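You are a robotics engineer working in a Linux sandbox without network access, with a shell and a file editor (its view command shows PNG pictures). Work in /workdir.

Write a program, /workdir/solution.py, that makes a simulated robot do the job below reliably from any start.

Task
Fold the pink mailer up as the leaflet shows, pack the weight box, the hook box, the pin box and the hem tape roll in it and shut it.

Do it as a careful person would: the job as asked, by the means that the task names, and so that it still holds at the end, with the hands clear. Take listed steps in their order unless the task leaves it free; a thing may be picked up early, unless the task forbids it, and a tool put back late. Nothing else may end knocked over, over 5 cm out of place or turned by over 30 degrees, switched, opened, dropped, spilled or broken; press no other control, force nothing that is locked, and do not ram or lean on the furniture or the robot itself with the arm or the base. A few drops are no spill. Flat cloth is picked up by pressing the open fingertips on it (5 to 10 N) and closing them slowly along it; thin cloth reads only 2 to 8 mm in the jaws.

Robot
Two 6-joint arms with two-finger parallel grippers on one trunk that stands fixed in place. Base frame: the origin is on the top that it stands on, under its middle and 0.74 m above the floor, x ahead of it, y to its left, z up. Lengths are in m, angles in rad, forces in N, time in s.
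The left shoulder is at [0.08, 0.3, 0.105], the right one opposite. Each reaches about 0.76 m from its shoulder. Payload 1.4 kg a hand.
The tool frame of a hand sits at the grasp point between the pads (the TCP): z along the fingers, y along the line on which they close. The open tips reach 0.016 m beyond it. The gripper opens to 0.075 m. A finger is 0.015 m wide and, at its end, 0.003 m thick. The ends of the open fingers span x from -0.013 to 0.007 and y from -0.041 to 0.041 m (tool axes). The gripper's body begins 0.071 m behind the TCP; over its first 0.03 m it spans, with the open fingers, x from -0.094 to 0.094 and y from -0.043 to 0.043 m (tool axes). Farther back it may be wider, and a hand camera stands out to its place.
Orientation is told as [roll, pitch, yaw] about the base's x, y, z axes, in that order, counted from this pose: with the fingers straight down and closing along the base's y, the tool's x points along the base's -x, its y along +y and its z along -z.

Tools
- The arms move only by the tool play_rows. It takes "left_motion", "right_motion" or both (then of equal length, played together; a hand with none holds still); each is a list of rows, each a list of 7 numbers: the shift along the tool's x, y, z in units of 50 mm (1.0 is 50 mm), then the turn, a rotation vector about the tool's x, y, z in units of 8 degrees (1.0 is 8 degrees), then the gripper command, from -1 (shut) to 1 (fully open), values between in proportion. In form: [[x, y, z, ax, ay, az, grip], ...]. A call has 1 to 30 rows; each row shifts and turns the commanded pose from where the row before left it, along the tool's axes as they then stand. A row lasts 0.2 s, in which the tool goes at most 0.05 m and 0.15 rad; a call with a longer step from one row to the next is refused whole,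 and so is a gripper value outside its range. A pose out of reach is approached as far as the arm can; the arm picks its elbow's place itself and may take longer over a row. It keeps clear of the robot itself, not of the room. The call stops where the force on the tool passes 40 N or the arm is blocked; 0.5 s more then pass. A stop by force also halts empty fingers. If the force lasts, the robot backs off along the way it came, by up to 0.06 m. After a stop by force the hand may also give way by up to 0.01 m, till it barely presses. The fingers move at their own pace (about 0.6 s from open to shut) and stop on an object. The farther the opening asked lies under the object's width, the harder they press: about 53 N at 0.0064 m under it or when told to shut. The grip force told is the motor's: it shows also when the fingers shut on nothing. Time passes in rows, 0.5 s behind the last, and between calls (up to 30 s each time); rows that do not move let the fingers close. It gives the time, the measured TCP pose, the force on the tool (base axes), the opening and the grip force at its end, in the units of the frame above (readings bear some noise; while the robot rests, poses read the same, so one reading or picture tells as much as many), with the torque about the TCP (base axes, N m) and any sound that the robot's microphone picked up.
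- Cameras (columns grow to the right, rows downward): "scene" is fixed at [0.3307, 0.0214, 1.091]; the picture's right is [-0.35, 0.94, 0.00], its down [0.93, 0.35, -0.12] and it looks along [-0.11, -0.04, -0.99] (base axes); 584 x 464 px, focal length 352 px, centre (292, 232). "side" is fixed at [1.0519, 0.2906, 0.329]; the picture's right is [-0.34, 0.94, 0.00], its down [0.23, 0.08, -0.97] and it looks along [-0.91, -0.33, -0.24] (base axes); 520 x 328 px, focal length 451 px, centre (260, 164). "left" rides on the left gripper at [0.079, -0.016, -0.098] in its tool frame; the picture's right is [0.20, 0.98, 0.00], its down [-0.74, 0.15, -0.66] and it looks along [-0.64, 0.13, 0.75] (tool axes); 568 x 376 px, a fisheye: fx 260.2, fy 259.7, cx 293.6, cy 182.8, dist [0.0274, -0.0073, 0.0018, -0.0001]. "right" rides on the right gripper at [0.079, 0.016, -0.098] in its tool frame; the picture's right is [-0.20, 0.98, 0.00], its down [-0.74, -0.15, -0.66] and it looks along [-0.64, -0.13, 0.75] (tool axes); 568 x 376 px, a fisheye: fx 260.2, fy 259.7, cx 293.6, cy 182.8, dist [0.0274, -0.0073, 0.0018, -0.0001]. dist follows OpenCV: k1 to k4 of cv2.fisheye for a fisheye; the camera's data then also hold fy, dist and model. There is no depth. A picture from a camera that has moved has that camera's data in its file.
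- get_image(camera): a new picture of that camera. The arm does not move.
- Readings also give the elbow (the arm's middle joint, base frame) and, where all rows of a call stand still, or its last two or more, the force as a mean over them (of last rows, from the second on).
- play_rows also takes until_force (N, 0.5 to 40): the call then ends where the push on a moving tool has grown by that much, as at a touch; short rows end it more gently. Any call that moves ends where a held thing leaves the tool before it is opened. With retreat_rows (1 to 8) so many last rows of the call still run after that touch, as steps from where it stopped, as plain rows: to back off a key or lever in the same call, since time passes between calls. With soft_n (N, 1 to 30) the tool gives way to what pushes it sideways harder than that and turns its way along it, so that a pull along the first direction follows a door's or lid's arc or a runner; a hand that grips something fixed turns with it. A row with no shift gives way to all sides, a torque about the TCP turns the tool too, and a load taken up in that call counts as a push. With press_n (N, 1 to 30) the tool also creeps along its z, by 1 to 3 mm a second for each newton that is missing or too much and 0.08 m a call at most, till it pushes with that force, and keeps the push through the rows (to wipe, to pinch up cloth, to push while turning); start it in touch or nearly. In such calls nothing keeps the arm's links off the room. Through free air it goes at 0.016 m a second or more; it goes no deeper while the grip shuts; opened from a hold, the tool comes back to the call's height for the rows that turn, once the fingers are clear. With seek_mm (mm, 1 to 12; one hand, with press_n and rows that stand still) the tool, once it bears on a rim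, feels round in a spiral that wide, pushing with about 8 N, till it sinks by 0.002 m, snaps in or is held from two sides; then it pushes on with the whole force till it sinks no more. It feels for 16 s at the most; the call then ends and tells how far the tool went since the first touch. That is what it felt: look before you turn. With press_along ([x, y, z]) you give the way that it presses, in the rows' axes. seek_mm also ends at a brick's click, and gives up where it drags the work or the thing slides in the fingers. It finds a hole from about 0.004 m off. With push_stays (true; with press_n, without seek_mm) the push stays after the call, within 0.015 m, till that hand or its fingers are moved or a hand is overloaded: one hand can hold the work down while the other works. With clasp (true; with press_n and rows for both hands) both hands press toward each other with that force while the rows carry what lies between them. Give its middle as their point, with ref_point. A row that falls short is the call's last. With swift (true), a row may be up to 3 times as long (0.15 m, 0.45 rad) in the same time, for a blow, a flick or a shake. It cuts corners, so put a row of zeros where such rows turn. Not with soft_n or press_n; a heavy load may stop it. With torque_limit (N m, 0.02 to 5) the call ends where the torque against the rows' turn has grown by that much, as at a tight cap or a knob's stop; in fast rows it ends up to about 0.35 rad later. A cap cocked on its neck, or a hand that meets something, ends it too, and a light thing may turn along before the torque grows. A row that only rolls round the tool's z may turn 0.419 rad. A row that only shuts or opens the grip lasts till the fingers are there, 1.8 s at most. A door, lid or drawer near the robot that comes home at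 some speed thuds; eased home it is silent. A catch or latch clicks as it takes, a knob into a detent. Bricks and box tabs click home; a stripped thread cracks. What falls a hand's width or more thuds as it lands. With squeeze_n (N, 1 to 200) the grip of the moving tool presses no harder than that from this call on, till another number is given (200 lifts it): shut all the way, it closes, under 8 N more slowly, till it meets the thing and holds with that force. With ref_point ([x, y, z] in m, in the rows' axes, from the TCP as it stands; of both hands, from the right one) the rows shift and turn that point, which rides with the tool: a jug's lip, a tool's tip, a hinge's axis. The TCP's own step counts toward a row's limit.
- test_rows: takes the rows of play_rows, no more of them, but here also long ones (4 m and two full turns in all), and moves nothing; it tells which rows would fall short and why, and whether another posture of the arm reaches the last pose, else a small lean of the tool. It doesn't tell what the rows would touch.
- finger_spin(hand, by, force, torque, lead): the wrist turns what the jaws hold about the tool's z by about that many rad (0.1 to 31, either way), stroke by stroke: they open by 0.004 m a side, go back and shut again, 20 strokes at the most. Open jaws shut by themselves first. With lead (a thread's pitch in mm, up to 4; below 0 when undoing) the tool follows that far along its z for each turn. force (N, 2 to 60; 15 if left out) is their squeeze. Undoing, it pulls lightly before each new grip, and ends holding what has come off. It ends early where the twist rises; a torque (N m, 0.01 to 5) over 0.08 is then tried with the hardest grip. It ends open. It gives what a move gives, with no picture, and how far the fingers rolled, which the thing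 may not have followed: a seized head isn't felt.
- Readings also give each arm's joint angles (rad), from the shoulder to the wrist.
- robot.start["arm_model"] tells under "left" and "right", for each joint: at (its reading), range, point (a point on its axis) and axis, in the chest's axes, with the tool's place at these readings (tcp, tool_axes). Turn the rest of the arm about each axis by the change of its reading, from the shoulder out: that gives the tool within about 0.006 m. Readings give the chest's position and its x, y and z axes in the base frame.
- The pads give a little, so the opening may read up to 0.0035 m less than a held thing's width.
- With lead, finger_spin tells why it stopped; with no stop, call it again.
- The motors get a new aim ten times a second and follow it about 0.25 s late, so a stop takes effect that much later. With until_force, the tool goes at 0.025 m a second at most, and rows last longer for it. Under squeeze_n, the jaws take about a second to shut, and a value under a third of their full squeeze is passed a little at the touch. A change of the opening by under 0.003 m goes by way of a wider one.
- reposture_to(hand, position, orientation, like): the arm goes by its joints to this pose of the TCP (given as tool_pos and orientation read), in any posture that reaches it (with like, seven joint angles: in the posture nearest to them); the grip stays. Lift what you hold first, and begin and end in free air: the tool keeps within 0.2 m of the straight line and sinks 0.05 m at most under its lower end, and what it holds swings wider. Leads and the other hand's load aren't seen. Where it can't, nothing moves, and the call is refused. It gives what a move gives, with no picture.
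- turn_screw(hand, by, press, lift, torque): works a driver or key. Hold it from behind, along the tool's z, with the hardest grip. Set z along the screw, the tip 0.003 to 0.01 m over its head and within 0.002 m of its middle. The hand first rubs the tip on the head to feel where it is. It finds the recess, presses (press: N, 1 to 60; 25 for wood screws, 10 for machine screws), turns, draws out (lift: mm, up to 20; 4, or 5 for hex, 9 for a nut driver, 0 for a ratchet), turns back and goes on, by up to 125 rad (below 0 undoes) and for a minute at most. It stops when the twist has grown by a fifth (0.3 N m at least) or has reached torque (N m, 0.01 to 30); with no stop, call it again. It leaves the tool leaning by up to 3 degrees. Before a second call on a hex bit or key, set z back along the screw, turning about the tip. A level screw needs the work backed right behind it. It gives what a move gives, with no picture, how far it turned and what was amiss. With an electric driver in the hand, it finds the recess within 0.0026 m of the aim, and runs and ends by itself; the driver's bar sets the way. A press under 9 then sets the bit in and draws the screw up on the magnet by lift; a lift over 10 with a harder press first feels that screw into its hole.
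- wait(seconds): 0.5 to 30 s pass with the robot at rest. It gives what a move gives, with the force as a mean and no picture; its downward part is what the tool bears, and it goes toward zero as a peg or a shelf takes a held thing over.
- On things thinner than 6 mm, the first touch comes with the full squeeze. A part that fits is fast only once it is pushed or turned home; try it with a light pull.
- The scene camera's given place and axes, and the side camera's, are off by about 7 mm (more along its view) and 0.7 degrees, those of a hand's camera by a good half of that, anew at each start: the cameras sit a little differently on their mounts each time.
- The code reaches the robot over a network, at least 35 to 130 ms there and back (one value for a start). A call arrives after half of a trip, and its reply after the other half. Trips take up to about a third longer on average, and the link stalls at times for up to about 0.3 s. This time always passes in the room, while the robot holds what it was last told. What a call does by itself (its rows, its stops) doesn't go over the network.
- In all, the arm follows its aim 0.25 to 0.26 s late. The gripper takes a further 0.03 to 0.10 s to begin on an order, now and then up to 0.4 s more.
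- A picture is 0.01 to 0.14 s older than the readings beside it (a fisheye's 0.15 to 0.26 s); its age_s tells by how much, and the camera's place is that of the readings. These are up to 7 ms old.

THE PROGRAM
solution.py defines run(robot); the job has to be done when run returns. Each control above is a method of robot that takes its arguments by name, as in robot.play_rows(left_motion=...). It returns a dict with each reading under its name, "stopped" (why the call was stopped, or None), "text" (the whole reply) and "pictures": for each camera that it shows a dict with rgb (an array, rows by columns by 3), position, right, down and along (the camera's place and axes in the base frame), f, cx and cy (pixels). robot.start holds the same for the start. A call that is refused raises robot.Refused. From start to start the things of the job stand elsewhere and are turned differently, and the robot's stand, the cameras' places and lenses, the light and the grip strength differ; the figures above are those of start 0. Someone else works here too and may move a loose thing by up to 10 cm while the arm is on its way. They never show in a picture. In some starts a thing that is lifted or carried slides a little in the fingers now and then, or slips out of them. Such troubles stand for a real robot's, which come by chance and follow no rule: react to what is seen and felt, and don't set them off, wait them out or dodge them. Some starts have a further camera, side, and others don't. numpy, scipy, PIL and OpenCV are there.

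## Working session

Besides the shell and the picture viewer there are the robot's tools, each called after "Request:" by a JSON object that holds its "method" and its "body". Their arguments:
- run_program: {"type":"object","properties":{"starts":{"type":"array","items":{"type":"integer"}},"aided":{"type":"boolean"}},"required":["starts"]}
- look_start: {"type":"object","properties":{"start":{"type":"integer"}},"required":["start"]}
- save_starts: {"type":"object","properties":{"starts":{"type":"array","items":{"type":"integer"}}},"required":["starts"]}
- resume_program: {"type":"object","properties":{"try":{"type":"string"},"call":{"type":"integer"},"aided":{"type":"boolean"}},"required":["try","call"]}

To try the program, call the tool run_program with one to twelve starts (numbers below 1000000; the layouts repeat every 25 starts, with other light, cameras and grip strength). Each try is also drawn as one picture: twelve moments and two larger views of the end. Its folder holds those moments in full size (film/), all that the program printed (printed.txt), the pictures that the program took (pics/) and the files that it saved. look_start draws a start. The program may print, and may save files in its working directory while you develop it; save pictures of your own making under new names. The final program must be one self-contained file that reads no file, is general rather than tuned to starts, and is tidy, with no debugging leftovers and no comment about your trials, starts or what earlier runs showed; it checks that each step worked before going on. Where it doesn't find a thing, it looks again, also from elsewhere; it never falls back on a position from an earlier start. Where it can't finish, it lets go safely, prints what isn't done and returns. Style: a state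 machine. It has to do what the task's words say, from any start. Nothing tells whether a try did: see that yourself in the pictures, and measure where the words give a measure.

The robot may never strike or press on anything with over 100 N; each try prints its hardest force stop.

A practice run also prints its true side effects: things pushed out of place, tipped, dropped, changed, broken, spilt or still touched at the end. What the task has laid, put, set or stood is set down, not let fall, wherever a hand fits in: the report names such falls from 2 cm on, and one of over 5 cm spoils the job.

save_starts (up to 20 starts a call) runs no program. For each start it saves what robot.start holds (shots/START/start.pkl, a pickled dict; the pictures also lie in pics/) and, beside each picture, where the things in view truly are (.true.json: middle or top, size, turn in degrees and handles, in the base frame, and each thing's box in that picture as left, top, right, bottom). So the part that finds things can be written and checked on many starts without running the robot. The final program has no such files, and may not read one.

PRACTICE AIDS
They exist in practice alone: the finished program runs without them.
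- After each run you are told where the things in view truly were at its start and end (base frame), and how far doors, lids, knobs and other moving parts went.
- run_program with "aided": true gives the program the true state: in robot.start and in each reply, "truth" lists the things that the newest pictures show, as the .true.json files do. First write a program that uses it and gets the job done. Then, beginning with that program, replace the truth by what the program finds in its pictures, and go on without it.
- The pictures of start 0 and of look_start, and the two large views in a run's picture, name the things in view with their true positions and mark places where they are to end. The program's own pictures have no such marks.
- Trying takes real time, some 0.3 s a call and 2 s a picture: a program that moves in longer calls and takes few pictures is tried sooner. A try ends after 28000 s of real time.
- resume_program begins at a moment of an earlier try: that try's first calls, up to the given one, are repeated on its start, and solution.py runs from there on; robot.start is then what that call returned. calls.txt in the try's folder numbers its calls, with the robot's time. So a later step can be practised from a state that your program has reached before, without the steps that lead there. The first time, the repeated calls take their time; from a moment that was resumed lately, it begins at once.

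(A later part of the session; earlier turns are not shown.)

View /workdir/runs/059_start4/film.png

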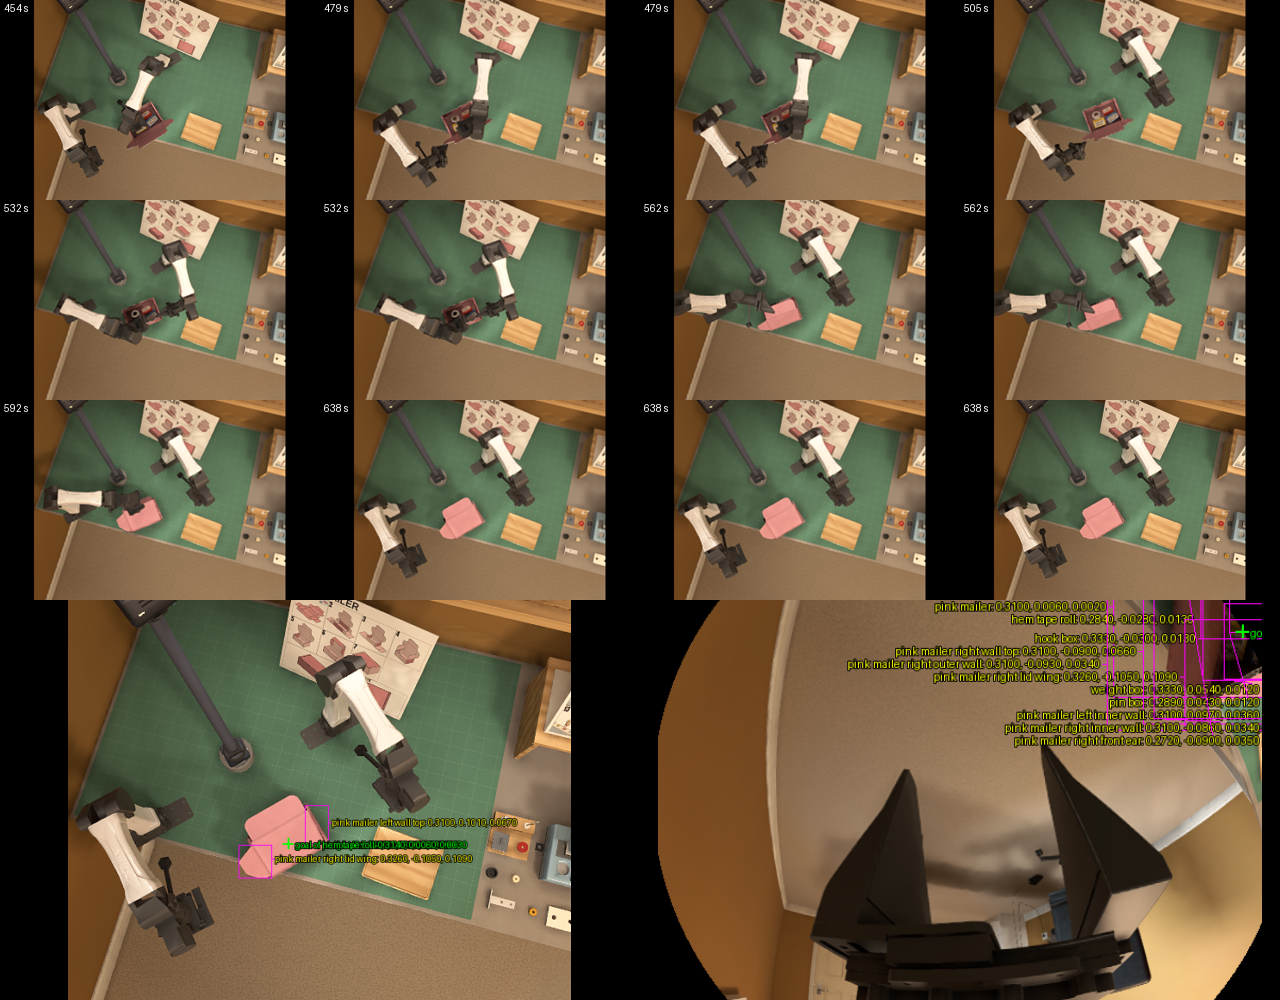

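```bash
cd /workdir/src; cat a_geometry.py b_arm.py c_mailer.py
```

```text
"""Fold the pink mailer, pack the four sewing notions into it and shut it.

Lengths are in millimetres and converted only where the robot is called.
"""
import cv2
import numpy as np
from scipy.spatial.transform import Rotation

SIDES = ('left', 'right')
OTHER = {'left': 'right', 'right': 'left'}
EX, EY, EZ = np.eye(3)
DOWN = np.diag([-1.0, 1.0, -1.0])


class Trouble(Exception):
    """A step could not be carried out."""


class Slipped(Trouble):
    """What a hand held has left it."""


# ---------------------------------------------------------------- geometry

def vec(*values):
    return np.array(values, float)


def unit(v):
    v = np.asarray(v, float)
    return v / np.linalg.norm(v)


def sind(degrees):
    return np.sin(np.radians(degrees))


def cosd(degrees):
    return np.cos(np.radians(degrees))


def wrap(degrees):
    return (degrees + 180) % 360 - 180


def turn(rotation_vector):
    return cv2.Rodrigues(np.asarray(rotation_vector, float))[0]


def turn_vector(matrix):
    return Rotation.from_matrix(matrix).as_rotvec()


def about(axis, degrees):
    return turn(np.asarray(axis, float) * np.radians(degrees))


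def about_axis(index, radians):
    """Rotations about the x, y or z axis for an array of angles."""
    radians = np.asarray(radians, float)
    i, j = (index + 1) % 3, (index + 2) % 3
    out = np.zeros(radians.shape + (3, 3))
    out[..., index, index] = 1
    out[..., i, i] = out[..., j, j] = np.cos(radians)
    out[..., j, i] = np.sin(radians)
    out[..., i, j] = -np.sin(radians)
    return out


def lean(heading, tilt, camera):
    """Tool axes with the fingers tilted from straight down toward a heading.

    Before the tilt, the hand's camera stands out toward the heading `camera`.
    """
    return about([sind(heading), -cosd(heading), 0], tilt) @ about(EZ, camera + 180) @ DOWN


class Frame:
    """A rigid placement: axes R and origin p."""

    def __init__(self, R=np.eye(3), p=(0, 0, 0)):
        self.R, self.p = np.array(R, float), np.array(p, float)

    @staticmethod
    def flat(x, y, yaw):
        return Frame(about(EZ, yaw), (x, y, 0))

    @property
    def yaw(self):
        return np.degrees(np.arctan2(self.R[1, 0], self.R[0, 0]))

    def __call__(self, points):
        return np.asarray(points, float) @ self.R.T + self.p

    def __matmul__(self, other):
        return Frame(self.R @ other.R, self(other.p))

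    def inverse(self):
        return Frame(self.R.T, -self.R.T @ self.p)

    def local(self, points):
        return (np.asarray(points, float) - self.p) @ self.R


# ---------------------------------------------------------------- the arms
# Joints: heading, shoulder, elbow, wrist pitch, wrist yaw, roll.

BASE = {'left': vec(60, 300, 0), 'right': vec(60, -300, 0)}
MIRROR = {'left': -1, 'right': 1}
SHOULDER = vec(20, 0, 105)
UPPER_ARM = 264.0
FOREARM = vec(-60, 0, 245)
WRIST = 74.0
HAND = vec(44, 0, 166)
LOW = vec(-2.1, -1.53, 0.04, -1.535, -1.535, -2.059)
HIGH = vec(2.1, 2.05, 3.05, 1.535, 1.535, 2.059)
STIFFNESS = vec(80, 80, 80, 10, 10, 10) * 1000
DRAG = np.radians([0.22, 0.5, 0.5, 0.4, 0.38, 0.4])
FULL_GAP = 75.0
TIP = vec(-1, 0, 16)
POST_RADIUS = 32.0
FEET = [(Frame(p=base), vec(-42, -99, 0), vec(42, 99, 57)) for base in BASE.values()]


def link_frames(side, joints):
    """Axes and origins of turret, upper arm, forearm, wrist and tool."""
    q = np.atleast_2d(joints)
    turret = about_axis(2, q[:, 0])
    upper, fore, wrist = (turret @ about_axis(1, q[:, 1:k].sum(1)) for k in (2, 3, 4))
    tool = wrist @ about_axis(0, q[:, 4]) @ about_axis(2, q[:, 5])
    shoulder = BASE[side] + turret @ SHOULDER
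    elbow = shoulder + upper[:, :, 2] * UPPER_ARM
    pitch = elbow + fore @ FOREARM
    tcp = pitch + wrist[:, :, 2] * WRIST + tool @ HAND
    return [(turret, shoulder), (upper, shoulder), (fore, elbow), (wrist, pitch), (tool, tcp)]


def tool_frame(side, joints):
    R, p = link_frames(side, joints)[-1]
    return Frame(R[0], p[0])


def joint_axes(side, joints):
    """For each posture, the direction of each joint's axis and a point on it, and the fingertips' place."""
    _, (upper, shoulder), (_, elbow), (wrist, pitch), (tool, tcp) = link_frames(side, joints)
    centre, level = pitch + wrist[:, :, 2] * WRIST, upper[:, :, 1]
    return (np.stack([0 * level + EZ, level, level, level, wrist[:, :, 0], tool[:, :, 2]], 1),
            np.stack([0 * level + BASE[side], shoulder, elbow, pitch, centre, centre], 1), tcp + tool @ TIP)


def tip_motion(side, joints):
    """For each posture, how the fingertips move with each joint (6 by 3)."""
    axes, places, tips = joint_axes(side, joints)
    return np.cross(axes, tips[:, None] - places)


def straining(side, joints, push):
    """The joints to ask for so that the soft arm, held at these, pushes with a force."""
    return joints + np.reshape(tip_motion(side, joints) @ push / STIFFNESS, np.shape(joints))


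def wrist_reach(joints):
    """How far out from the arm's foot the wrist's centre is."""
    q = np.cumsum(np.atleast_2d(joints)[:, 1:4], 1)
    return (SHOULDER[0] + UPPER_ARM * np.sin(q[:, 0]) + FOREARM[2] * np.sin(q[:, 1]) + FOREARM[0] * np.cos(q[:, 1])
            + WRIST * np.sin(q[:, 2]))


def solve_joints(side, R, p):
    """Joints for tool poses, and how far (rad) each posture is inside the limits."""
    R, p = np.reshape(R, (-1, 3, 3)), np.reshape(p, (-1, 3))
    centre = p - R @ HAND - BASE[side]
    heading = np.arctan2(centre[:, 1], centre[:, 0])
    local = about_axis(2, -heading) @ R
    pitch = np.arctan2(local[:, 0, 2], local[:, 2, 2])
    pitch = (pitch + 1) % (2 * np.pi) - 1
    yaw = -np.arcsin(np.clip(local[:, 1, 2], -1, 1))
    rest = about_axis(0, -yaw) @ about_axis(1, -pitch) @ local
    roll = np.arctan2(rest[:, 1, 0], rest[:, 0, 0])
    out = np.hypot(centre[:, 0], centre[:, 1]) - WRIST * np.sin(pitch) - SHOULDER[0]
    up = centre[:, 2] - WRIST * np.cos(pitch) - SHOULDER[2]
    fore = np.linalg.norm(FOREARM)
    cosine = (out ** 2 + up ** 2 - UPPER_ARM ** 2 - fore ** 2) / (2 * UPPER_ARM * fore)
    bend = np.arccos(np.clip(cosine, -1, 1))
    shoulder = np.arctan2(out, up) - np.arctan2(fore * np.sin(bend), UPPER_ARM + fore * np.cos(bend))
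    elbow = bend + np.arctan2(-FOREARM[0], FOREARM[2])
    q = np.column_stack([heading, shoulder, elbow, pitch - shoulder - elbow, yaw, roll])
    room = np.minimum(q - LOW, HIGH - q).min(1)
    return q, np.min([room, 2 * (0.97 - cosine), (np.hypot(centre[:, 0], centre[:, 1]) - 70) / 200], 0)


def finger_balls():
    balls = []
    for z, thick, back in ((13, 4, -8), (7, 5, -12), (0, 6, -19), (-8, 7, -27), (-17, 10, -36),
                           (-28, 14, -47), (-41, 19, -60), (-56, 26, -82)):
        r = thick / 2
        count = int(np.ceil((7 - back - thick) / max(1.3 * thick, 9))) + 1
        balls += [(x, r, z, r) for x in np.linspace(back + r, 7 - r, count)]
    return np.array(balls + [(-86, 9, -65, 9), (-86, 20, -65, 9), (-1, 20, -65, 8)], float)


FINGER = finger_balls()
PALM = np.array([(x, y, -83, 14) for x in (-81, -56, -31, -7) for y in (-30, 0, 30)]
                + [(-44, 0, -115, 31), (-44, 0, -148, 32), (-82, 0, -108, 17)], float)
CAMERA = np.array([(x, 0.12 * x + 5, -118, 8) for x in (-2, 14, 30, 46, 62)] + [(86, 17, -110, 19)], float)
LINKS = [np.array(balls, float) for balls in (
    [(-20, 0, -80, 40), (-15, 0, -40, 40), (0, 18, 0, 38), (0, -18, 0, 38)],
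    [(0, 0, z, 36) for z in (45, 90, 135, 180, 222)] + [(0, 16, 264, 38), (0, -16, 264, 38)],
    [(-40, 0, 25, 40)] + [(-60, 0, z, 33) for z in (60, 105, 150, 195)] + [(-60, 12, 245, 35), (-60, -12, 245, 35)],
    [(-20, 0, 35, 34), (-45, 0, 74, 35), (-5, 0, 70, 33)])]
FINGER_COUNT = 2 * len(FINGER)
HAND_COUNT = FINGER_COUNT + len(PALM) + len(CAMERA)
RADII = np.concatenate([part[:, 3] for part in [FINGER, FINGER, PALM, CAMERA] + LINKS])
MARGINS = np.concatenate([0.17 * (TIP[2] - FINGER[:, 2])] * 2 + [np.full(len(RADII) - FINGER_COUNT, 15.0)])
MOVING = np.r_[0:HAND_COUNT, HAND_COUNT + len(LINKS[0]):len(RADII)]
BEHIND_HAND = MOVING[HAND_COUNT:]
OUTER = np.flatnonzero(np.r_[np.tile(np.isin(FINGER[:, 2], (13, -17, -41, -56)), 2), np.ones(len(RADII) - FINGER_COUNT)])


def hand_balls(side, gaps):
    """Centres, in the tool's frame, of the balls that stand for a hand, for each finger gap."""
    finger = FINGER[:, :3] + np.reshape(gaps, (-1, 1, 1)) / 2 * EY
    fixed = np.vstack([PALM[:, :3], CAMERA[:, :3] * [1, MIRROR[side], 1]])
    return np.concatenate([finger, finger * [1, -1, 1], np.broadcast_to(fixed, (len(finger),) + fixed.shape)], 1)


def arm_balls(side, joints, gaps):
    """Centres of the balls that stand for an arm, for each posture."""
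    frames = link_frames(side, joints)
    parts = [hand_balls(side, gaps)] + [link[:, :3] for link in LINKS]
    return np.concatenate([part @ R.transpose(0, 2, 1) + p[:, None]
                           for part, (R, p) in zip(parts, frames[-1:] + frames[:-1])], 1)


def ball_gaps(a, a_radii, b, b_radii):
    """The least gap between two sets of balls, for each posture."""
    square = (a ** 2).sum(-1)[..., :, None] + (b ** 2).sum(-1)[..., None, :] - 2 * a @ np.swapaxes(b, -1, -2)
    return (np.sqrt(np.maximum(square, 0)) - a_radii[:, None] - b_radii).min((-1, -2))


def robot_gaps(balls, other_balls=None):
    """The least gap to the camera post, the arm's own turret and the other arm's postures."""
    balls, radii = balls[:, OUTER], RADII[OUTER]
    post = (np.hypot(balls[..., 0], balls[..., 1]) - radii - POST_RADIUS).min(-1)
    hand, turret = OUTER < HAND_COUNT, (OUTER >= HAND_COUNT) & (OUTER < HAND_COUNT + len(LINKS[0]) + len(LINKS[1]))
    gaps = np.minimum(post, ball_gaps(balls[:, hand], radii[hand], balls[:, turret], radii[turret]))
    for other in () if other_balls is None else other_balls:
        gaps = np.minimum(gaps, ball_gaps(balls, radii, other[OUTER], radii))
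    return gaps


# ---------------------------------------------------------------- the mailer
# Its frame: the origin under the floor's middle, x along the front wall, y toward the lid.

CARD = 3.0
WALL_HEIGHT = 68.0
HALF_LENGTH, HALF_WIDTH = 98.0, 64.0
EAR_HINGE, WING_HINGE = 95.0, 87.0
TOP_HINGE, INNER_HINGE, FLAP_END = 163.5, 170.5, 233.0
LID_HINGE, TUCK_HINGE = 129.3, 254.0
END = {'left': -1, 'right': 1}


class Panel:
    """A piece of card: its outline on the flat blank and the crease that carries it."""

    def __init__(self, outline, parent=None, hinge=(0, 0), outward=(1, 0)):
        self.outline = np.column_stack([np.array(outline, float), np.full(len(outline), CARD / 2)])
        self.rim = np.vstack([np.linspace(a, b, int(np.linalg.norm(b - a) / 30) + 1, endpoint=False)
                              for a, b in zip(self.outline, np.roll(self.outline, -1, 0))])
        self.parent = parent
        self.hinge = vec(*hinge, CARD / 2)
        self.outward = vec(*outward, 0)
        self.axis = np.cross(self.outward, EZ)
        self.low, self.high = self.outline.min(0) - EZ * CARD / 2, self.outline.max(0) + EZ * CARD / 2


def rectangle(x0, x1, y0, y1):
    return [(x0, y0), (x1, y0), (x1, y1), (x0, y1)]


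def symmetric(half):
    return half + [(-x, y) for x, y in reversed(half)]


def cut_blank():
    panels = {
        'floor': Panel(rectangle(-HALF_LENGTH, HALF_LENGTH, -HALF_WIDTH, HALF_WIDTH)),
        'front wall': Panel(symmetric([(EAR_HINGE, -HALF_WIDTH), (EAR_HINGE, -128.5), (10.5, -128.5), (8.5, -122),
                                       (3.5, -118.5)]), 'floor', (0, -HALF_WIDTH), (0, -1)),
        'back wall': Panel(rectangle(-EAR_HINGE, EAR_HINGE, HALF_WIDTH, LID_HINGE),
                           'floor', (0, HALF_WIDTH), (0, 1)),
        'lid': Panel(rectangle(-WING_HINGE, WING_HINGE, LID_HINGE, TUCK_HINGE),
                     'back wall', (0, LID_HINGE), (0, 1)),
        'tuck flap': Panel(symmetric([(80, TUCK_HINGE), (80, 288), (77, 300), (69, 309), (57, 312)]),
                           'lid', (0, TUCK_HINGE), (0, 1)),
    }
    ear = [(EAR_HINGE, 67.5), (152, 67.5), (152, 111), (128, 126), (EAR_HINGE, 127)]
    wing = [(WING_HINGE, 131), (97, 135), (107, 142), (118, 154), (137, 186), (137, 228), (WING_HINGE, 247)]
    for side, s in END.items():
        def add(name, outline, parent, hinge):
            panels[f'{side} {name}'] = Panel([(s * x, y) for x, y in outline], parent, (s * hinge, 0), (s, 0))
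        add('front ear', [(x, -y) for x, y in ear], 'front wall', EAR_HINGE)
        add('back ear', ear, 'back wall', EAR_HINGE)
        add('outer wall', rectangle(HALF_LENGTH, TOP_HINGE, -66, 66), 'floor', HALF_LENGTH)
        add('wall top', rectangle(TOP_HINGE, INNER_HINGE, -62, 62), f'{side} outer wall', TOP_HINGE)
        add('inner wall', rectangle(INNER_HINGE, FLAP_END, -61.5, 61.5), f'{side} wall top', INNER_HINGE)
        add('lid wing', wing, 'lid', WING_HINGE)
    return panels


PANELS = cut_blank()
CREASES = list(PANELS)[1:]


def spring_back(peak):
    """The angle at which a crease comes to rest after a fold as far as `peak`."""
    return 0.55 * max(0.0, peak - 12)


def crease_torque(name, angle):
    """What it takes (N mm) to fold a crease this far for the first time."""
    panel = PANELS[name]
    pinched = 50 * max(0, angle - 134) if name in ('front wall', 'back wall') else 0
    return 1.3 * np.ptp(panel.outline @ panel.axis) * np.radians(angle - spring_back(angle)) + pinched


class Mailer:
    """Where the mailer lies and how far (degrees) each crease is folded."""

    def __init__(self, frame, angles=None):
        self.frame = frame
        self.angles = {**dict.fromkeys(CREASES, 0.0), **(angles or {})}

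    def folded(self, angles):
        return Mailer(self.frame, {**self.angles, **angles})

    def panel_frames(self):
        """For each panel, the placement that takes its flat outline to where it is."""
        frames = {'floor': self.frame}
        for name in CREASES:
            panel = PANELS[name]
            R = about(panel.axis, self.angles[name])
            frames[name] = frames[panel.parent] @ Frame(R, panel.hinge - R @ panel.hinge)
        return frames

    def moved(self, frame):
        return Mailer(frame, self.angles)

    def rim_points(self):
        return np.vstack([frame(PANELS[name].rim) for name, frame in self.panel_frames().items()])

    def blocks(self, without=()):
        return [(frame, PANELS[name].low, PANELS[name].high)
                for name, frame in self.panel_frames().items() if name not in without]

    def halo(self, names, margin):
        frames = self.panel_frames()
        return [(frames[name], PANELS[name].low - margin, PANELS[name].high + margin) for name in names]


def block_gaps(balls, radii, blocks):
    """The least gap between balls and blocks (placement, low corner, high corner); below zero where they overlap."""
    points = np.ascontiguousarray(balls.reshape(-1, 3).T, np.float32)
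    gaps = np.full(points.shape[1], np.inf, np.float32)
    for frame, low, high in blocks:
        middle, half = (high + low) / 2 + frame.p @ frame.R, (high - low) / 2
        beyond = np.abs(np.float32(frame.R.T) @ points - np.float32(middle)[:, None]) - np.float32(half)[:, None]
        gaps = np.minimum(gaps, np.sqrt((np.maximum(beyond, 0) ** 2).sum(0)) + np.minimum(beyond.max(0), 0))
    return (gaps.reshape(balls.shape[:-1]) - radii).min(-1)
```

```bash
cd /workdir/src; cat d_motion.py e_plan.py
```

```text
# ---------------------------------------------------------------- moving

ROW_TURN = 0.115
FAST, STEADY, SLOW = 38.0, 10.0, 4.0


class Aim:
    """A tool pose to pass through, with the finger gap, the pace (mm a row) and the fingertips' push (N)."""

    def __init__(self, pose, gap, step=STEADY, push=(0, 0, 0)):
        self.pose, self.gap, self.step, self.push = pose, gap, step, np.array(push, float)


def between(start, end, share):
    """The tool pose a share of the way from one to another, the fingertips going straight."""
    R = start.R @ turn(turn_vector(start.R.T @ end.R) * share)
    return Frame(R, start(TIP) * (1 - share) + end(TIP) * share - R @ TIP)


def row_count(start, end, step, swing=ROW_TURN):
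    distance = max(np.linalg.norm(end.p - start.p), np.linalg.norm(end(TIP) - start(TIP)))
    return max(1, int(np.ceil(max(distance / step, np.linalg.norm(turn_vector(start.R.T @ end.R)) / swing))))


def rows_needed(last, aim):
    return max(row_count(last.pose, aim.pose, aim.step), int(np.linalg.norm(aim.push - last.push) / 3))


def blend(last, aim, count):
    return [Aim(between(last.pose, aim.pose, share), last.gap + (aim.gap - last.gap) * share, aim.step,
                last.push + (aim.push - last.push) * share) for share in np.arange(1, count + 1) / count]


def joint_line(a, b, step=0.07):
    return np.linspace(a, b, int(np.abs(b - a).max() / step) + 2)


def joints_of(side, pose):
    return solve_joints(side, pose.R, pose.p)[0][0]


class Rig:
    """The two arms. Poses are true ones: the joints' bias, drag and give are made up for."""

    def __init__(self, robot):
        self.robot = robot
        self.reply = robot.start
        self.bias = {side: np.zeros(6) for side in SIDES}
        self.slack = {side: np.zeros(6) for side in SIDES}
        self.sent, self.told = {}, {}
        for side in SIDES:
            self.take_over(side, min(FULL_GAP, self.gap(side)))
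        self.random = np.random.default_rng(0)

    def take_over(self, side, gap):
        self.sent[side] = self.read(side)
        self.told[side] = Aim(self.pose(side), gap)

    def read(self, side):
        R = Rotation.from_euler('xyz', self.reply[f'{side}_orientation']).as_matrix() @ DOWN
        return Frame(R, 1000 * np.array(self.reply[f'{side}_tool_pos']))

    def gap(self, side):
        return 1000 * self.reply[f'{side}_finger_gap']

    def joints(self, side):
        return joints_of(side, self.read(side)) + self.bias[side]

    def pose(self, side):
        return tool_frame(side, self.joints(side))

    def balls(self, side):
        """The arm where it is and where it has been sent."""
        return arm_balls(side, [self.joints(side), joints_of(side, self.sent[side])], [self.gap(side)] * 2)

    def call(self, name, **arguments):
        try:
            return getattr(self.robot, name)(**arguments)
        except self.robot.Refused as refusal:
            raise Trouble(f'{name} was refused: {refusal}')

    def rest(self, seconds=0.5):
        self.reply = self.call('wait', seconds=seconds)

    def rows(self, side, way):
        """One aim for each row of a way."""
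        return [row for last, aim in zip([self.told[side]] + way, way) for row in blend(last, aim, rows_needed(last, aim))]

    def paired_rows(self, aims):
        """Rows that bring both hands to their aims at the same time."""
        count = max(rows_needed(self.told[side], aim) for side, aim in aims.items())
        return {side: blend(self.told[side], aim, count) for side, aim in aims.items()}

    def command(self, side, aim):
        """The pose to ask for so that the soft, dragging joints come to rest at the aim."""
        q = joints_of(side, aim.pose)
        self.slack[side] = np.clip(self.slack[side] + 3 * (q - joints_of(side, self.told[side].pose)) / DRAG, -1, 1)
        self.told[side] = aim
        return tool_frame(side, np.clip(straining(side, q, aim.push) - self.bias[side] + DRAG * self.slack[side], LOW, HIGH))

    def play(self, rows, loose=False, **options):
        """Play rows of aims for one hand or both; the shorter list waits at its end.

        With `loose`, card that slides out from between the fingers is no reason to give up.
        """
        motions = {side: [] for side in rows}
        for k in range(max(map(len, rows.values()))):
            aims = {side: some[min(k, len(some) - 1)] for side, some in rows.items()}
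            goals = {side: self.command(side, aim) for side, aim in aims.items()}
            for left in range(max(row_count(self.sent[side], goals[side], 48, 0.147) for side in rows), 0, -1):
                for side, aim in aims.items():
                    pose, self.sent[side] = self.sent[side], between(self.sent[side], goals[side], 1 / left)
                    spin = np.degrees(turn_vector(pose.R.T @ self.sent[side].R))
                    grip = np.clip(2 * aim.gap / FULL_GAP - 1, -1, 1)
                    motions[side].append([float(v) for v in (*pose.local(self.sent[side].p) / 50, *spin / 8, grip)])
        for first in range(0, max(map(len, motions.values())), 30):
            part = {f'{side}_motion': motion[first:first + 30] for side, motion in motions.items()}
            self.reply = self.call('play_rows', **part, **options)
            why = self.reply['stopped'] or next((key for key in self.reply if 'out of reach' in key), None)
            if why:
                for side in SIDES if self.reply['stopped'] else rows:
                    self.take_over(side, self.told[side].gap)
                if loose and 'left the tool' in why:
                    return self.play(self.paired_rows({side: some[-1] for side, some in rows.items()}), loose, **options)
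                raise (Slipped if 'left the tool' in why else Trouble)(f'the arm was held up: {why}')

    def move(self, side, way, **options):
        self.play({side: self.rows(side, way)}, **options)

    def load(self, side):
        """The push (N) that would explain how far the fingertips are from where they were sent."""
        q = self.joints(side)
        torque = (joints_of(side, self.sent[side]) + self.bias[side] - q) * STIFFNESS
        noise = DRAG * STIFFNESS
        motion = tip_motion(side, q)[0]
        return np.linalg.lstsq(motion / noise[:, None], torque / noise, rcond=None)[0]

    def lag(self, side):
        """How far the fingertips are short of their aim."""
        return self.told[side].pose(TIP) - self.pose(side)(TIP)

    def push_for(self, side, shift):
        """The push (N) that bends the arm so that the fingertips shift that far."""
        motion = tip_motion(side, self.joints(side))[0]
        return np.linalg.solve(motion.T @ (motion / STIFFNESS[:, None]), shift)

    def follow(self, stages, resting=None, most=6.0):
        """Pass through stages of aims, pushing up to `most` newtons harder where the fingertips lag.

        The `resting` hand bears on something firm, so its height is left alone.
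        """
        extra = dict.fromkeys(SIDES, np.zeros(3))
        for aims in stages:
            for attempt in range(3):
                self.play(self.paired_rows({side: Aim(aim.pose, aim.gap, aim.step, aim.push + extra[side])
                                            for side, aim in aims.items()}), True)
                lags = {side: self.lag(side) * [1, 1, side != resting] for side in aims}
                self.watch(lags, extra)
                for side, lag in lags.items():
                    push = extra[side] + 0.7 * self.push_for(side, lag)
                    extra[side] = push * min(1, most / (np.linalg.norm(push) + 1e-9))
                if max(map(np.linalg.norm, lags.values())) < 4.5:
                    break

    def clearance(self, side, joints, gap, blocks, other=None):
        """Gaps to the table and the things on it, and to the robot, for each posture."""
        balls = arm_balls(side, joints, gap)
        things = block_gaps(balls[:, MOVING], RADII[MOVING], blocks)
        return things, robot_gaps(balls, self.balls(OTHER[side]) if other is None else other)

    def route(self, side, start, goal, gap, blocks, margin=18.0):
        """Postures that lead through free air from one posture to another."""
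        ends = self.clearance(side, np.array([start, goal]), gap, blocks)

        def free(a, b):
            q = joint_line(a, b)
            away = [np.abs(q - end).max(1) * 120 for end in (start, goal)]
            for gaps, at_ends, wanted in zip(self.clearance(side, q, gap, blocks), ends, (margin, 25.0)):
                if (gaps < np.minimum(wanted, np.minimum(at_ends[0] + away[0] / 3, at_ends[1] + away[1] / 3) - 2)).any():
                    return False
            return wrist_reach(q).min() > 65

        def shifted(q, shifts):
            pose = tool_frame(side, q)
            moved, room = solve_joints(side, [pose.R] * len(shifts), pose.p + np.array(shifts))
            return list(np.clip(moved, LOW + 0.03, HIGH - 0.03)[room > -0.3])

        if free(start, goal):
            return [start, goal]
        trees = []
        for end in (start, goal):
            back = -tool_frame(side, end).R[:, 2]
            ways = [way * reach for reach in (40, 90, 150) for way in (EZ, back, unit(EZ + back))]
            trees.append([[end]] + [[end, q] for q in shifted(end, ways) if free(end, q)])

        def length(chain):
            return np.abs(np.diff(chain, axis=0)).max(1).sum()

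        for chain in sorted((a + b[::-1] for a in trees[0] for b in trees[1]), key=length)[1:40]:
            if all(free(a, b) for a, b in zip(chain, chain[1:])):
                return chain
        for attempt in range(300):
            via = start + (goal - start) * self.random.uniform(size=6) + self.random.normal(size=6) * 0.35
            via = np.clip(via - vec(0, 0.25, 0.2, 0, 0, 0), LOW + 0.1, HIGH - 0.1)
            via[2] = max(via[2], 0.7)
            if min(gaps[0] for gaps in self.clearance(side, via, gap, blocks)) < 25:
                continue
            reached = []
            for tree in trees:
                nearest = sorted(tree, key=lambda chain: np.abs(chain[-1] - via).max())[:3]
                reached.append(next((chain + [via] for chain in nearest if free(chain[-1], via)), None))
                if reached[-1]:
                    tree.append(reached[-1])
            if all(reached):
                return reached[0] + reached[1][-2::-1]
        raise Trouble(f'no free way for the {side} arm')

    def travel_rows(self, side, goal, gap, blocks, margin=18.0):
        last = self.told[side].pose
        (start, end), room = solve_joints(side, [last.R, goal.R], [last.p, goal.p])
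        if room[1] < 0:
            raise Trouble(f'a pose is out of the {side} arm\'s reach')
        widest = max(gap, self.told[side].gap)
        chain = self.route(side, np.clip(start, LOW + 0.01, HIGH - 0.01), end, widest, blocks, margin)
        way = []
        for a, b in zip(chain, chain[1:]):
            fine = [tool_frame(side, q) for q in joint_line(a, b, 0.015)]
            for here, ahead in zip(fine, fine[1:] + [None]):
                if ahead is None or row_count(last, ahead, FAST) > 1:
                    way.append(Aim(here, gap, FAST))
                    last = here
        return self.rows(side, way)

    def travel(self, side, goal, gap, blocks, margin=18.0):
        self.play({side: self.travel_rows(side, goal, gap, blocks, margin)})


# ---------------------------------------------------------------- choosing postures

ANY_AXES = np.array([lean(heading, tilt, camera)
                     for tilt, count in ((0, 1), (12, 6), (24, 12), (36, 16), (48, 20), (60, 24))
                     for heading in np.arange(count) * 360 / count for camera in range(0, 360, 24)])


def shortfall(values, wanted, scale):
    return (np.maximum(0, wanted - values) / scale) ** 2


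def at_tip(R, point):
    """The tool pose that has the middle between the fingertips at a point."""
    return Frame(R, point - R @ TIP)


def backed(side, pose, distance):
    """The pose drawn back along the fingers, leaning as far as the joints' limits make it."""
    tip = pose(TIP - EZ * distance)
    for _ in range(12):
        pose = tool_frame(side, np.clip(joints_of(side, at_tip(pose.R, tip)), LOW + 0.05, HIGH - 0.05))
    return pose


def cheapest_chain(states, costs, weights):
    """One state from each stage, so that the states' costs and the steps between them are least."""
    total, back, last = None, [], None
    for stage, cost in zip(states, costs):
        keep = np.argsort(cost)[:min(450, np.isfinite(cost).sum())]
        if not len(keep):
            raise Trouble('a place is out of reach')
        here = stage[keep] * weights
        if last is None:
            total, came = cost[keep], None
        else:
            strides = ((last[:, None] - here) ** 2).sum(-1)
            steps = total[:, None] + strides + strides ** 2 / 5
            total, came = steps.min(0) + cost[keep], steps.argmin(0)
        back.append((keep, came))
        last = here
    index, chain = total.argmin(), []
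    for keep, came in reversed(back):
        chain.append(keep[index])
        index = index if came is None else came[index]
    return chain[::-1], total.min()


class Stage:
    """Hand poses, in the mailer's frame, any of which would do at one moment of a stroke."""

    def __init__(self, side, axes, tips, blocks, gap=0.0, push=(0, 0, 0), bias=0.0, most=220):
        self.side, self.blocks, self.gap, self.push = side, blocks, gap, np.array(push, float)
        places = tips - axes @ TIP
        balls = hand_balls(side, gap) @ axes.transpose(0, 2, 1) + places[:, None]
        cost = bias + shortfall(block_gaps(balls, (RADII + MARGINS)[:HAND_COUNT], blocks), 0, 2)
        self.axes, self.places, self.cost, self.most = axes, places, cost, most

    def pose(self, index):
        return Frame(self.axes[index], self.places[index])

    def rate(self, frame, room_blocks, others=None):
        """Joints for each pose with the mailer at a place, and how cramped each posture is."""
        side = self.side
        q, room = solve_joints(side, frame.R @ self.axes, frame(self.places))
        rough = np.where(room > 0.07, self.cost + shortfall(room, 0.3, 0.12), np.inf)
        keep = np.argsort(rough)[:min(self.most, (rough < rough.min() + 60).sum())]
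        cost = np.full(len(q), np.inf)
        if len(keep):
            balls = arm_balls(side, q[keep], self.gap)
            gaps = np.minimum(block_gaps(balls[:, MOVING], (RADII + MARGINS)[MOVING], room_blocks),
                              block_gaps(frame.local(balls[:, BEHIND_HAND]), (RADII + MARGINS)[BEHIND_HAND], self.blocks))
            cost[keep] = rough[keep] + shortfall(gaps, 0, 2.5) + shortfall(robot_gaps(balls, others), 35, 5)
            if np.linalg.norm(self.push) > 2.5:
                asked = arm_balls(side, straining(side, q[keep], frame.R @ self.push), self.gap)
                gaps = np.minimum(robot_gaps(asked, others), block_gaps(asked[:, MOVING], RADII[MOVING], FEET))
                cost[keep] += shortfall(gaps, 30, 4)
        return q, cost


def pointing(side, point, blocks, push=(0, 0, 0)):
    """The shut fingertips at a point, any way round that spares the wrist."""
    strain = (np.linalg.norm(np.cross(ANY_AXES @ HAND, push), axis=1) / 900) ** 2
    return Stage(side, ANY_AXES, point, blocks, 0.0, push, strain)


def pressing(side, point, blocks, push):
    """The shut fingertips bearing down on a point."""
    axes = ANY_AXES[ANY_AXES[:, 2, 2] < -cosd(30)]
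    return Stage(side, axes, point + EZ * 3, blocks, 0.0, push, (np.linalg.norm(np.cross(axes @ HAND, EZ), axis=1) / 70) ** 2)


class Stroke:
    """The least cramped way through some stages, with the mailer at a place; `alike` takes the same choice in each."""

    def __init__(self, stages, frame, room_blocks, others=None, alike=False):
        self.side = stages[0].side
        states, costs = zip(*(stage.rate(frame, room_blocks, others) for stage in stages))
        if alike:
            self.chain, self.cost = [sum(costs).argmin()] * len(stages), sum(costs).min()
            if self.cost == np.inf:
                raise Trouble('a place is out of reach')
        else:
            self.chain, self.cost = cheapest_chain(states, costs, vec(3, 3, 3, 3, 3, 2.2))
        self.aims = [Aim(frame @ stage.pose(k), stage.gap, STEADY, frame.R @ stage.push) for stage, k in zip(stages, self.chain)]
        self.joints = np.array([q[k] for q, k in zip(states, self.chain)])
        self.note = ' '.join(str(round(c[k])) for c, k in zip(costs, self.chain)) + ' ' + ' | '.join(d for d,_ in __import__('itertools').groupby(describe(a.pose.R) for a in self.aims))

    def balls(self, part=slice(None)):
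        """The arm at each stage, and where it is sent in order to push."""
        postures = []
        for q, aim in list(zip(self.joints, self.aims))[part]:
            postures.append(arm_balls(self.side, q, aim.gap))
            if np.linalg.norm(aim.push) > 2.5:
                postures.append(arm_balls(self.side, straining(self.side, q, aim.push), aim.gap))
        return np.vstack(postures)


def describe(R):
    z = R[:, 2]
    return '%d>%d c%d' % (round(np.degrees(np.arccos(-z[2]))), np.degrees(np.arctan2(z[1], z[0])), np.degrees(np.arctan2(R[1, 0], R[0, 0])))
```

```bash
cd /workdir/src; cat f_job.py
```

```text
# ---------------------------------------------------------------- the folds, in the mailer's frame

BALANCE = vec(0, 50, 0)
FRICTION = 0.6
PIN = 7.0
WINGS = ('left lid wing', 'right lid wing')

# Rolling in a side flap. Each stage gives the box's roll, the back wall's angle, the outer wall's angle, the angle
# of the two creases beyond it and the leading finger's place on the inner wall (along, depth); then either the
# hand's tilt and gap, or how far up the outer wall the trailing finger bears.
FLAP_STAGES = [
    (10, 91, -4, 0, 92, 30, 55, 0, 0),
    (10, 91, -4, 0, 90, -22, 55, 0, 0),
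    (10, 91, -4, 0, 50, -21, 55, 0, 0),
    (0, 72, 12, 6, 48, -9, 55, 0, 0),
    (0, 72, 33, 14, 46, -3, 55, 0, 0),
    (0, 72, 50, 26, 45, -2, 55, 20, 0),
    (0, 72, 52, 40, 45, -2, 55, 58, 0),
    (0, 76, 68, 44, 45, -2, 0, 0, 38),
    (0, 91, 90, 46, 45, -2, 0, 0, 40),
    (0, 90, 90, 60, 45, -2, 0, 0, 42),
    (0, 89, 90, 71, 51, -2, 0, 0, 27),
    (0, 89, 90, 76, 60, -2, 0, 0, 14),
]


def flap_parts(end):
    return [f'{end} {part}' for part in ('outer wall', 'wall top', 'inner wall')]


def end_parts(end):
    return flap_parts(end) + [f'{end} front ear', f'{end} back ear']


class Grip:
    """A pinch on a standing panel: the hand's pose in the mailer's frame once the creases are at the angles."""

    def __init__(self, panel, angles, pose):
        self.panel, self.angles, self.pose = panel, angles, pose

    def found(self, mailer):
        """The hand's pose for taking hold of the panel as it stands; a wall turns to the fingers by itself."""
        wanted = Mailer(Frame(), self.angles).panel_frames()[self.panel]
        pose = mailer.panel_frames()[self.panel] @ wanted.inverse() @ self.pose
        return pose if 'ear' in self.panel else at_tip(mailer.frame.R @ self.pose.R, pose(TIP))


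def front_grips(angle):
    """Grips on the front wall; a positive tilt leans the hand toward the nearer end."""
    hinge = Frame(about(EX, 90 - angle), (0, -HALF_WIDTH, 0))
    return [Grip('front wall', {'front wall': angle}, hinge @ at_tip(lean(180 * (x > 0), tilt, camera), vec(x, 0, 36)))
            for x in (-50, 50) for tilt in (-30, -15, 0, 15, 30) for camera in (0, 180)]


def ear_grips(end):
    ear = f'{end} back ear'
    return [Grip(ear, {'back wall': 91, ear: 90}, at_tip(lean(90, tilt, -90), vec(END[end] * EAR_HINGE, 20, 26)))
            for tilt in (15, 25, 35)]


def end_grips(end):
    wall = f'{end} outer wall'
    return [Grip(wall, {wall: 90}, at_tip(lean(90, tilt, camera), vec(END[end] * 94.5, y, 32)))
            for y in (-25, 0, 25) for tilt in (-15, 0, 15, 30) for camera in (-90, 90)]


FRONT_GRIPS = front_grips(86)
STEEP_GRIPS = front_grips(102)
EAR_GRIPS = {end: ear_grips(end) for end in SIDES}
END_GRIPS = {end: end_grips(end) for end in SIDES}


def gripping(side, grips, shape):
    """The grips as one stage."""
    panel = grips[0].panel
    held = end_parts(panel.split()[0]) if 'outer' in panel else [panel]
    axes, tips = np.array([grip.pose.R for grip in grips]), np.array([grip.pose(TIP) for grip in grips])
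    return Stage(side, axes, tips, shape.folded(grips[0].angles).blocks(held), 20.0, -EZ * PIN * ('ear' in panel))


def riding(side, shape, panel, point, force=None, blocks=()):
    """The fingertips at a place on the flat blank, carried along by a panel; force is added to what the crease needs."""
    part, frame = PANELS[panel], shape.panel_frames()[panel]
    if force is not None:
        force += crease_torque(panel, shape.angles[panel]) / ((point - part.hinge) @ part.outward)
    return pointing(side, frame(point), shape.blocks() + list(blocks), frame.R[:, 2] * (force or 0))


def wall_stages(shape, wall):
    """Stages that get under a wall, push it over and down, and let it spring back; and what the holder keeps clear of.

    The way in under the back wall is at the lid's far corner, and from there down behind the rising lid.
    """
    back = wall == 'back wall'

    def bent(angle):
        """The lid bends back where it meets the holding hand."""
        return shape.folded({wall: angle, 'lid': -1.25 * max(0, angle - 103) * back})

    def behind(angle, depth, pushing=True):
        force = back * np.interp(angle, (60, 100, 130), (1, 2, 7)) if pushing else None
        return riding('right', bent(angle), wall, vec(48, 113 * PANELS[wall].outward[1], depth), force)

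    if back:
        path = [(0, 0, 112, 285, 25), (0, 0, 106, 280, -20), (0, 0, 74, 254, -22), (18, 12, 72, 246, -12),
                (34, 18, 68, 215, -12), (48, 12, 60, 170, -12)]
        entry = [riding('right', shape.folded({wall: angle, 'lid': lid}), 'lid', vec(*point)) for angle, lid, *point in path]
    else:
        path = [(0, 48, -150, 25), (0, 48, -146, -20), (0, 48, -121, -24), (30, 48, -114, -14)]
        entry = [riding('right', shape.folded({wall: angle}), wall, vec(*point)) for angle, *point in path]
    stops = [(65, -5), (90, -5), (115, -3), (133, -3), (138, -4)] + [(146, -4), (152, -4)] * (not back)
    over = [behind(*stop) for stop in stops]
    away = [behind(*stop, False) for stop in ((stops[-1][0] - 15, -9), (105, -9), (80, -35))]
    clear = bent(110).blocks() + bent(stops[-1][0]).blocks(('lid', 'tuck flap') + WINGS)
    return entry + over + away, pressing('left', vec(45, -13, CARD) if back else vec(35, 22, CARD), clear, -EZ * 10)


def ear_stages(shape, ear, peak=153):
    """Stages that lead the fingertips down behind an ear and round its crease, low enough not to tip its wall."""
    x, y = PANELS[ear].outward[0], PANELS[PANELS[ear].parent].outward[1]
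    side, start = ear.split()[0], shape.angles[ear]
    wings = [block for tipped in (-8, 5, 18)
             for block in shape.folded({'back wall': min(95, shape.angles['back wall'] + tipped)}).halo(WINGS, 10)]

    def behind(angle, depth, height, force=None):
        point = vec(x * 136, y * (HALF_WIDTH + height), depth)
        return riding(side, shape.folded({ear: angle}), ear, point, force, wings)

    entry = shape.panel_frames()[ear](vec(x * 136, y * (HALF_WIDTH + 25), -22))
    if start < 0:
        along = vec(x * (EAR_HINGE + 40 * cosd(start)), y * (HALF_WIDTH + 25), 57 * sind(start) - 24)
        entry = shape.panel_frames()[PANELS[ear].parent](along)
    first = max(start + 15, 0)
    angles = np.linspace(first, peak, int((peak - first) / 22) + 2)
    pushes = [behind(angle, -5, np.interp(angle, (70, 120), (15, 32)), 0) for angle in angles]
    return ([pointing(side, entry, shape.blocks() + wings + shape.halo([ear], 8))] + pushes
            + [behind(peak - 20, -7, 50), behind(peak - 40, -7, 80)])


def rolled(end, roll):
    """The mailer's frame with one end raised, the other end's crease staying on the table."""
    pivot, R = vec(-END[end] * HALF_LENGTH, 0, 0), about(EY, -END[end] * roll)
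    return Frame(R, pivot - R @ pivot)


def flap_stages(shape, side, first):
    """Stages that lift a side flap, stand its outer wall up with one finger and roll its inner wall in with the other."""
    (outer, top, inner), end, stages = flap_parts(side), END[side], []
    ways = [(y, sway, camera) for y in (-12, 0, 12) for sway in (-36, -24, -12, 0, 12, 24, 36) for camera in (-90, 90)]
    ys, sways, _ = np.array(ways).T
    for roll, back, wall, curl, along, depth, tilt, gap, height in FLAP_STAGES:
        state = shape.moved(rolled(side, roll)).folded({'back wall': back if first else 89, outer: wall, top: curl, inner: curl})
        frames = state.panel_frames()
        leading = frames[inner](vec(end * (INNER_HINGE + along), 0, depth))
        force = crease_torque(inner, curl) / along
        push = frames[inner].R[:, 2] * force
        if height:
            span = leading - frames[outer](vec(end * (HALF_LENGTH + height), 0, -2))
            tilt, gap = np.degrees(np.arctan2(span[2], -end * span[0])), np.linalg.norm(span) - 4
            torque = crease_torque(outer, wall) - force * (along + 65 * cosd(2 * curl))
            push = push + frames[outer].R[:, 2] * max(0, torque) / (height if wall < 90 else 62) - EZ * np.interp(curl, (46, 60), (0, 3.5))
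        axes = np.array([lean(90 + 90 * end, tilt, camera) @ about(EY, sway) for _, sway, camera in ways])
        tips = leading + vec(end * cosd(tilt), 0, -sind(tilt)) * (gap / 2 + 2) + axes[:, :, 2] * 3 + ys[:, None] * EY
        blocks = state.blocks(end_parts(side)) + state.halo(WINGS + ('lid',), 15)
        stages.append(Stage(side, axes, tips, blocks, gap, push, (sways / 35) ** 2 + ((ys - 12) / 8) ** 2))
    return stages


# ---------------------------------------------------------------- packing, in the mailer's frame

class Notion:
    """A thing to pack: its size, its place in the box and whether the fingers close along its length."""

    def __init__(self, size, place, lengthwise):
        self.size, self.place, self.lengthwise = vec(*size), vec(*place, CARD), lengthwise
        self.width = size[0] if lengthwise else size[1]
        self.round = size[0] == size[1]

    def block(self, frame):
        return frame, self.size * [-0.5, -0.5, 0], self.size * [0.5, 0.5, 1]

    def grips(self):
        """Hand poses in the thing's own frame, whose origin is under its middle."""
        cameras = (90, -90) if self.lengthwise else (0, 180)
        return [at_tip(lean(camera, tilt, camera), vec(0, 0, self.size[2] - 11))
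                for camera in cameras for tilt in (-36, -24, -12, 0, 12)]

    def way_in(self):
        """The thing's placements above the box and on its floor."""
        return [Frame(p=self.place + EZ * height) for height in (78, 0)]


NOTIONS = {
    'weight box': Notion((72, 46, 18), (-41, 2), False),
    'hook box': Notion((68, 46, 20), (41, 2), False),
    'pin box': Notion((60, 40, 18), (-32, -27), True),
    'hem tape roll': Notion((48, 48, 20), (36, -26), True),
}


def hand_stage(side, poses, blocks, gap, push=(0, 0, 0)):
    return Stage(side, np.array([pose.R for pose in poses]), np.array([pose(TIP) for pose in poses]), blocks, gap, push)


def sweep_stages(side, shape):
    """The open fingers go down in front of the first two boxes and push them to the back."""
    return [hand_stage(side, [at_tip(lean(90, tilt, -90), vec(0, y, z)) for tilt in (6, 12, 18, 24, 30)], shape.blocks(), 70)
            for y, z in ((-42, 90), (-40, 13), (11, 13), (-5, 13), (-25, 90))]


# ---------------------------------------------------------------- shutting, in the mailer's frame

def tuck_pinches(side, slants, places):
    """Hand poses on the flat blank that pinch the tuck flap, coming from its free edge or slanting in from the side."""
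    flat = [np.column_stack([np.cross(closing, -EY), closing, -EY]) for closing in (EZ, -EZ)]
    return [at_tip(about(EZ, -END[side] * slant) @ R, vec(END[side] * x, TUCK_HINGE + y, CARD / 2))
            for slant in slants for R in flat for x, y in places]


def tuck_grips(side):
    upright = {'back wall': 89, 'lid': 0, 'tuck flap': 0}
    frame = Mailer(Frame(), upright).panel_frames()['tuck flap']
    return [Grip('tuck flap', upright, frame @ pose) for pose in tuck_pinches(side, (15, 30, 45, 60), [(-25, 18), (0, 18)])]


TUCK_GRIPS = {side: tuck_grips(side) for side in SIDES}


def wing_stages(shape, side, peak=146):
    """Stages that lead the fingertips round a lid wing's crease from behind, and let it spring back."""
    wing = f'{side} lid wing'

    def behind(angle, depth, force=None):
        return riding(side, shape.folded({wing: angle}), wing, 
                      vec(END[side] * np.interp(angle, (10, 35, 100), (124, 129, 123)), 203, depth), force)

    first = shape.angles[wing]
    pushes = [behind(angle, -4, 0) for angle in np.linspace(first + 10, peak, int((peak - first) / 22) + 1)]
    return [behind(first, -26)] + pushes + [behind(peak - 20, -8), behind(105, -9), behind(80, -30)]


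TUCK_STOPS = [(-5, 0), (-10, 25), (-14, 50), (-14, 75), (-14, 100), (8, 78), (26, 60), (42, 48)]


def tuck_stages(shape, side):
    """The lid's and the tuck flap's angles while a pinch creases the flap, then draws the lid and its wings down."""
    pinches, stages = tuck_pinches(side, (15, 30, 45, 60, 75), [(x, 26) for x in (0, 25, 50)]), []
    for lid, tuck in TUCK_STOPS:
        state = shape.folded({'lid': lid, 'tuck flap': tuck})
        frame = state.panel_frames()['tuck flap']
        stages.append(hand_stage(side, [frame @ pinch for pinch in pinches], state.blocks(['tuck flap']), 3.0, -EZ * 2))
    for shift in (vec(0, 44, 0), vec(0, 44, -55)):
        stages.append(hand_stage(side, [frame @ Frame(p=shift) @ pinch for pinch in pinches], state.blocks(['tuck flap']), 26.0))
    return stages


# Shutting with one open hand. Its front finger presses the tuck flap down till the rear finger meets the lid, both
# bend the flap in, then the rear finger presses the lid home. Each stage gives the lid's and the flap's angle and,
# where only one finger touches, the hand's tilt and gap.
SHUT_STAGES = [(30, 72, 0, 62), (42, 70, 0, 62), (52, 78, 0, 0), (53, 96, 0, 0), (55, 115, 0, 0), (63, 115, 0, 0),
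               (71, 115, 0, 0), (75, 100, 26, 48), (78, 98, 8, 60), (85, 93, 3, 64), (92, 89, 0, 64)]


def shut_stages(shape, side):
    ways, stages = [(sway, camera) for sway in (-36, -24, -12, 12, 24, 36) for camera in (0, 180)], []
    lid = min(shape.angles['lid'], 40)
    for lid, tuck, tilt, gap in [(lid, 25, 0, 62), (lid + 2, 72, 0, 62)] + [row for row in SHUT_STAGES if row[0] > lid + 6]:
        state = shape.folded({'lid': lid, 'tuck flap': max(tuck, shape.angles['tuck flap'])})
        frames = state.panel_frames()
        rear, front = frames['lid'](vec(0, TUCK_HINGE - 37, 0)), frames['tuck flap'](vec(0, TUCK_HINGE + 39, 0))
        if not gap:
            tilt, gap = np.degrees(np.arctan2(*(rear - front)[:0:-1])), np.linalg.norm(rear - front)
        half = vec(0, cosd(tilt), sind(tilt)) * gap / 2
        axes = np.array([lean(90, tilt, camera) @ about(EY, sway) for sway, camera in ways])
        tips = (front + half if lid < 50 else rear - half) + EZ * 22 * (not stages) - axes[:, :, 2] * 2
        push = -EZ * np.interp(lid, (71, 85), (1.5, 4))
        blocks = state.blocks(('lid', 'tuck flap', 'front wall') + WINGS)
        stages.append(Stage(side, axes, tips, blocks, gap, push, np.array([(sway / 24) ** 2 for sway, _ in ways])))
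    return stages
```

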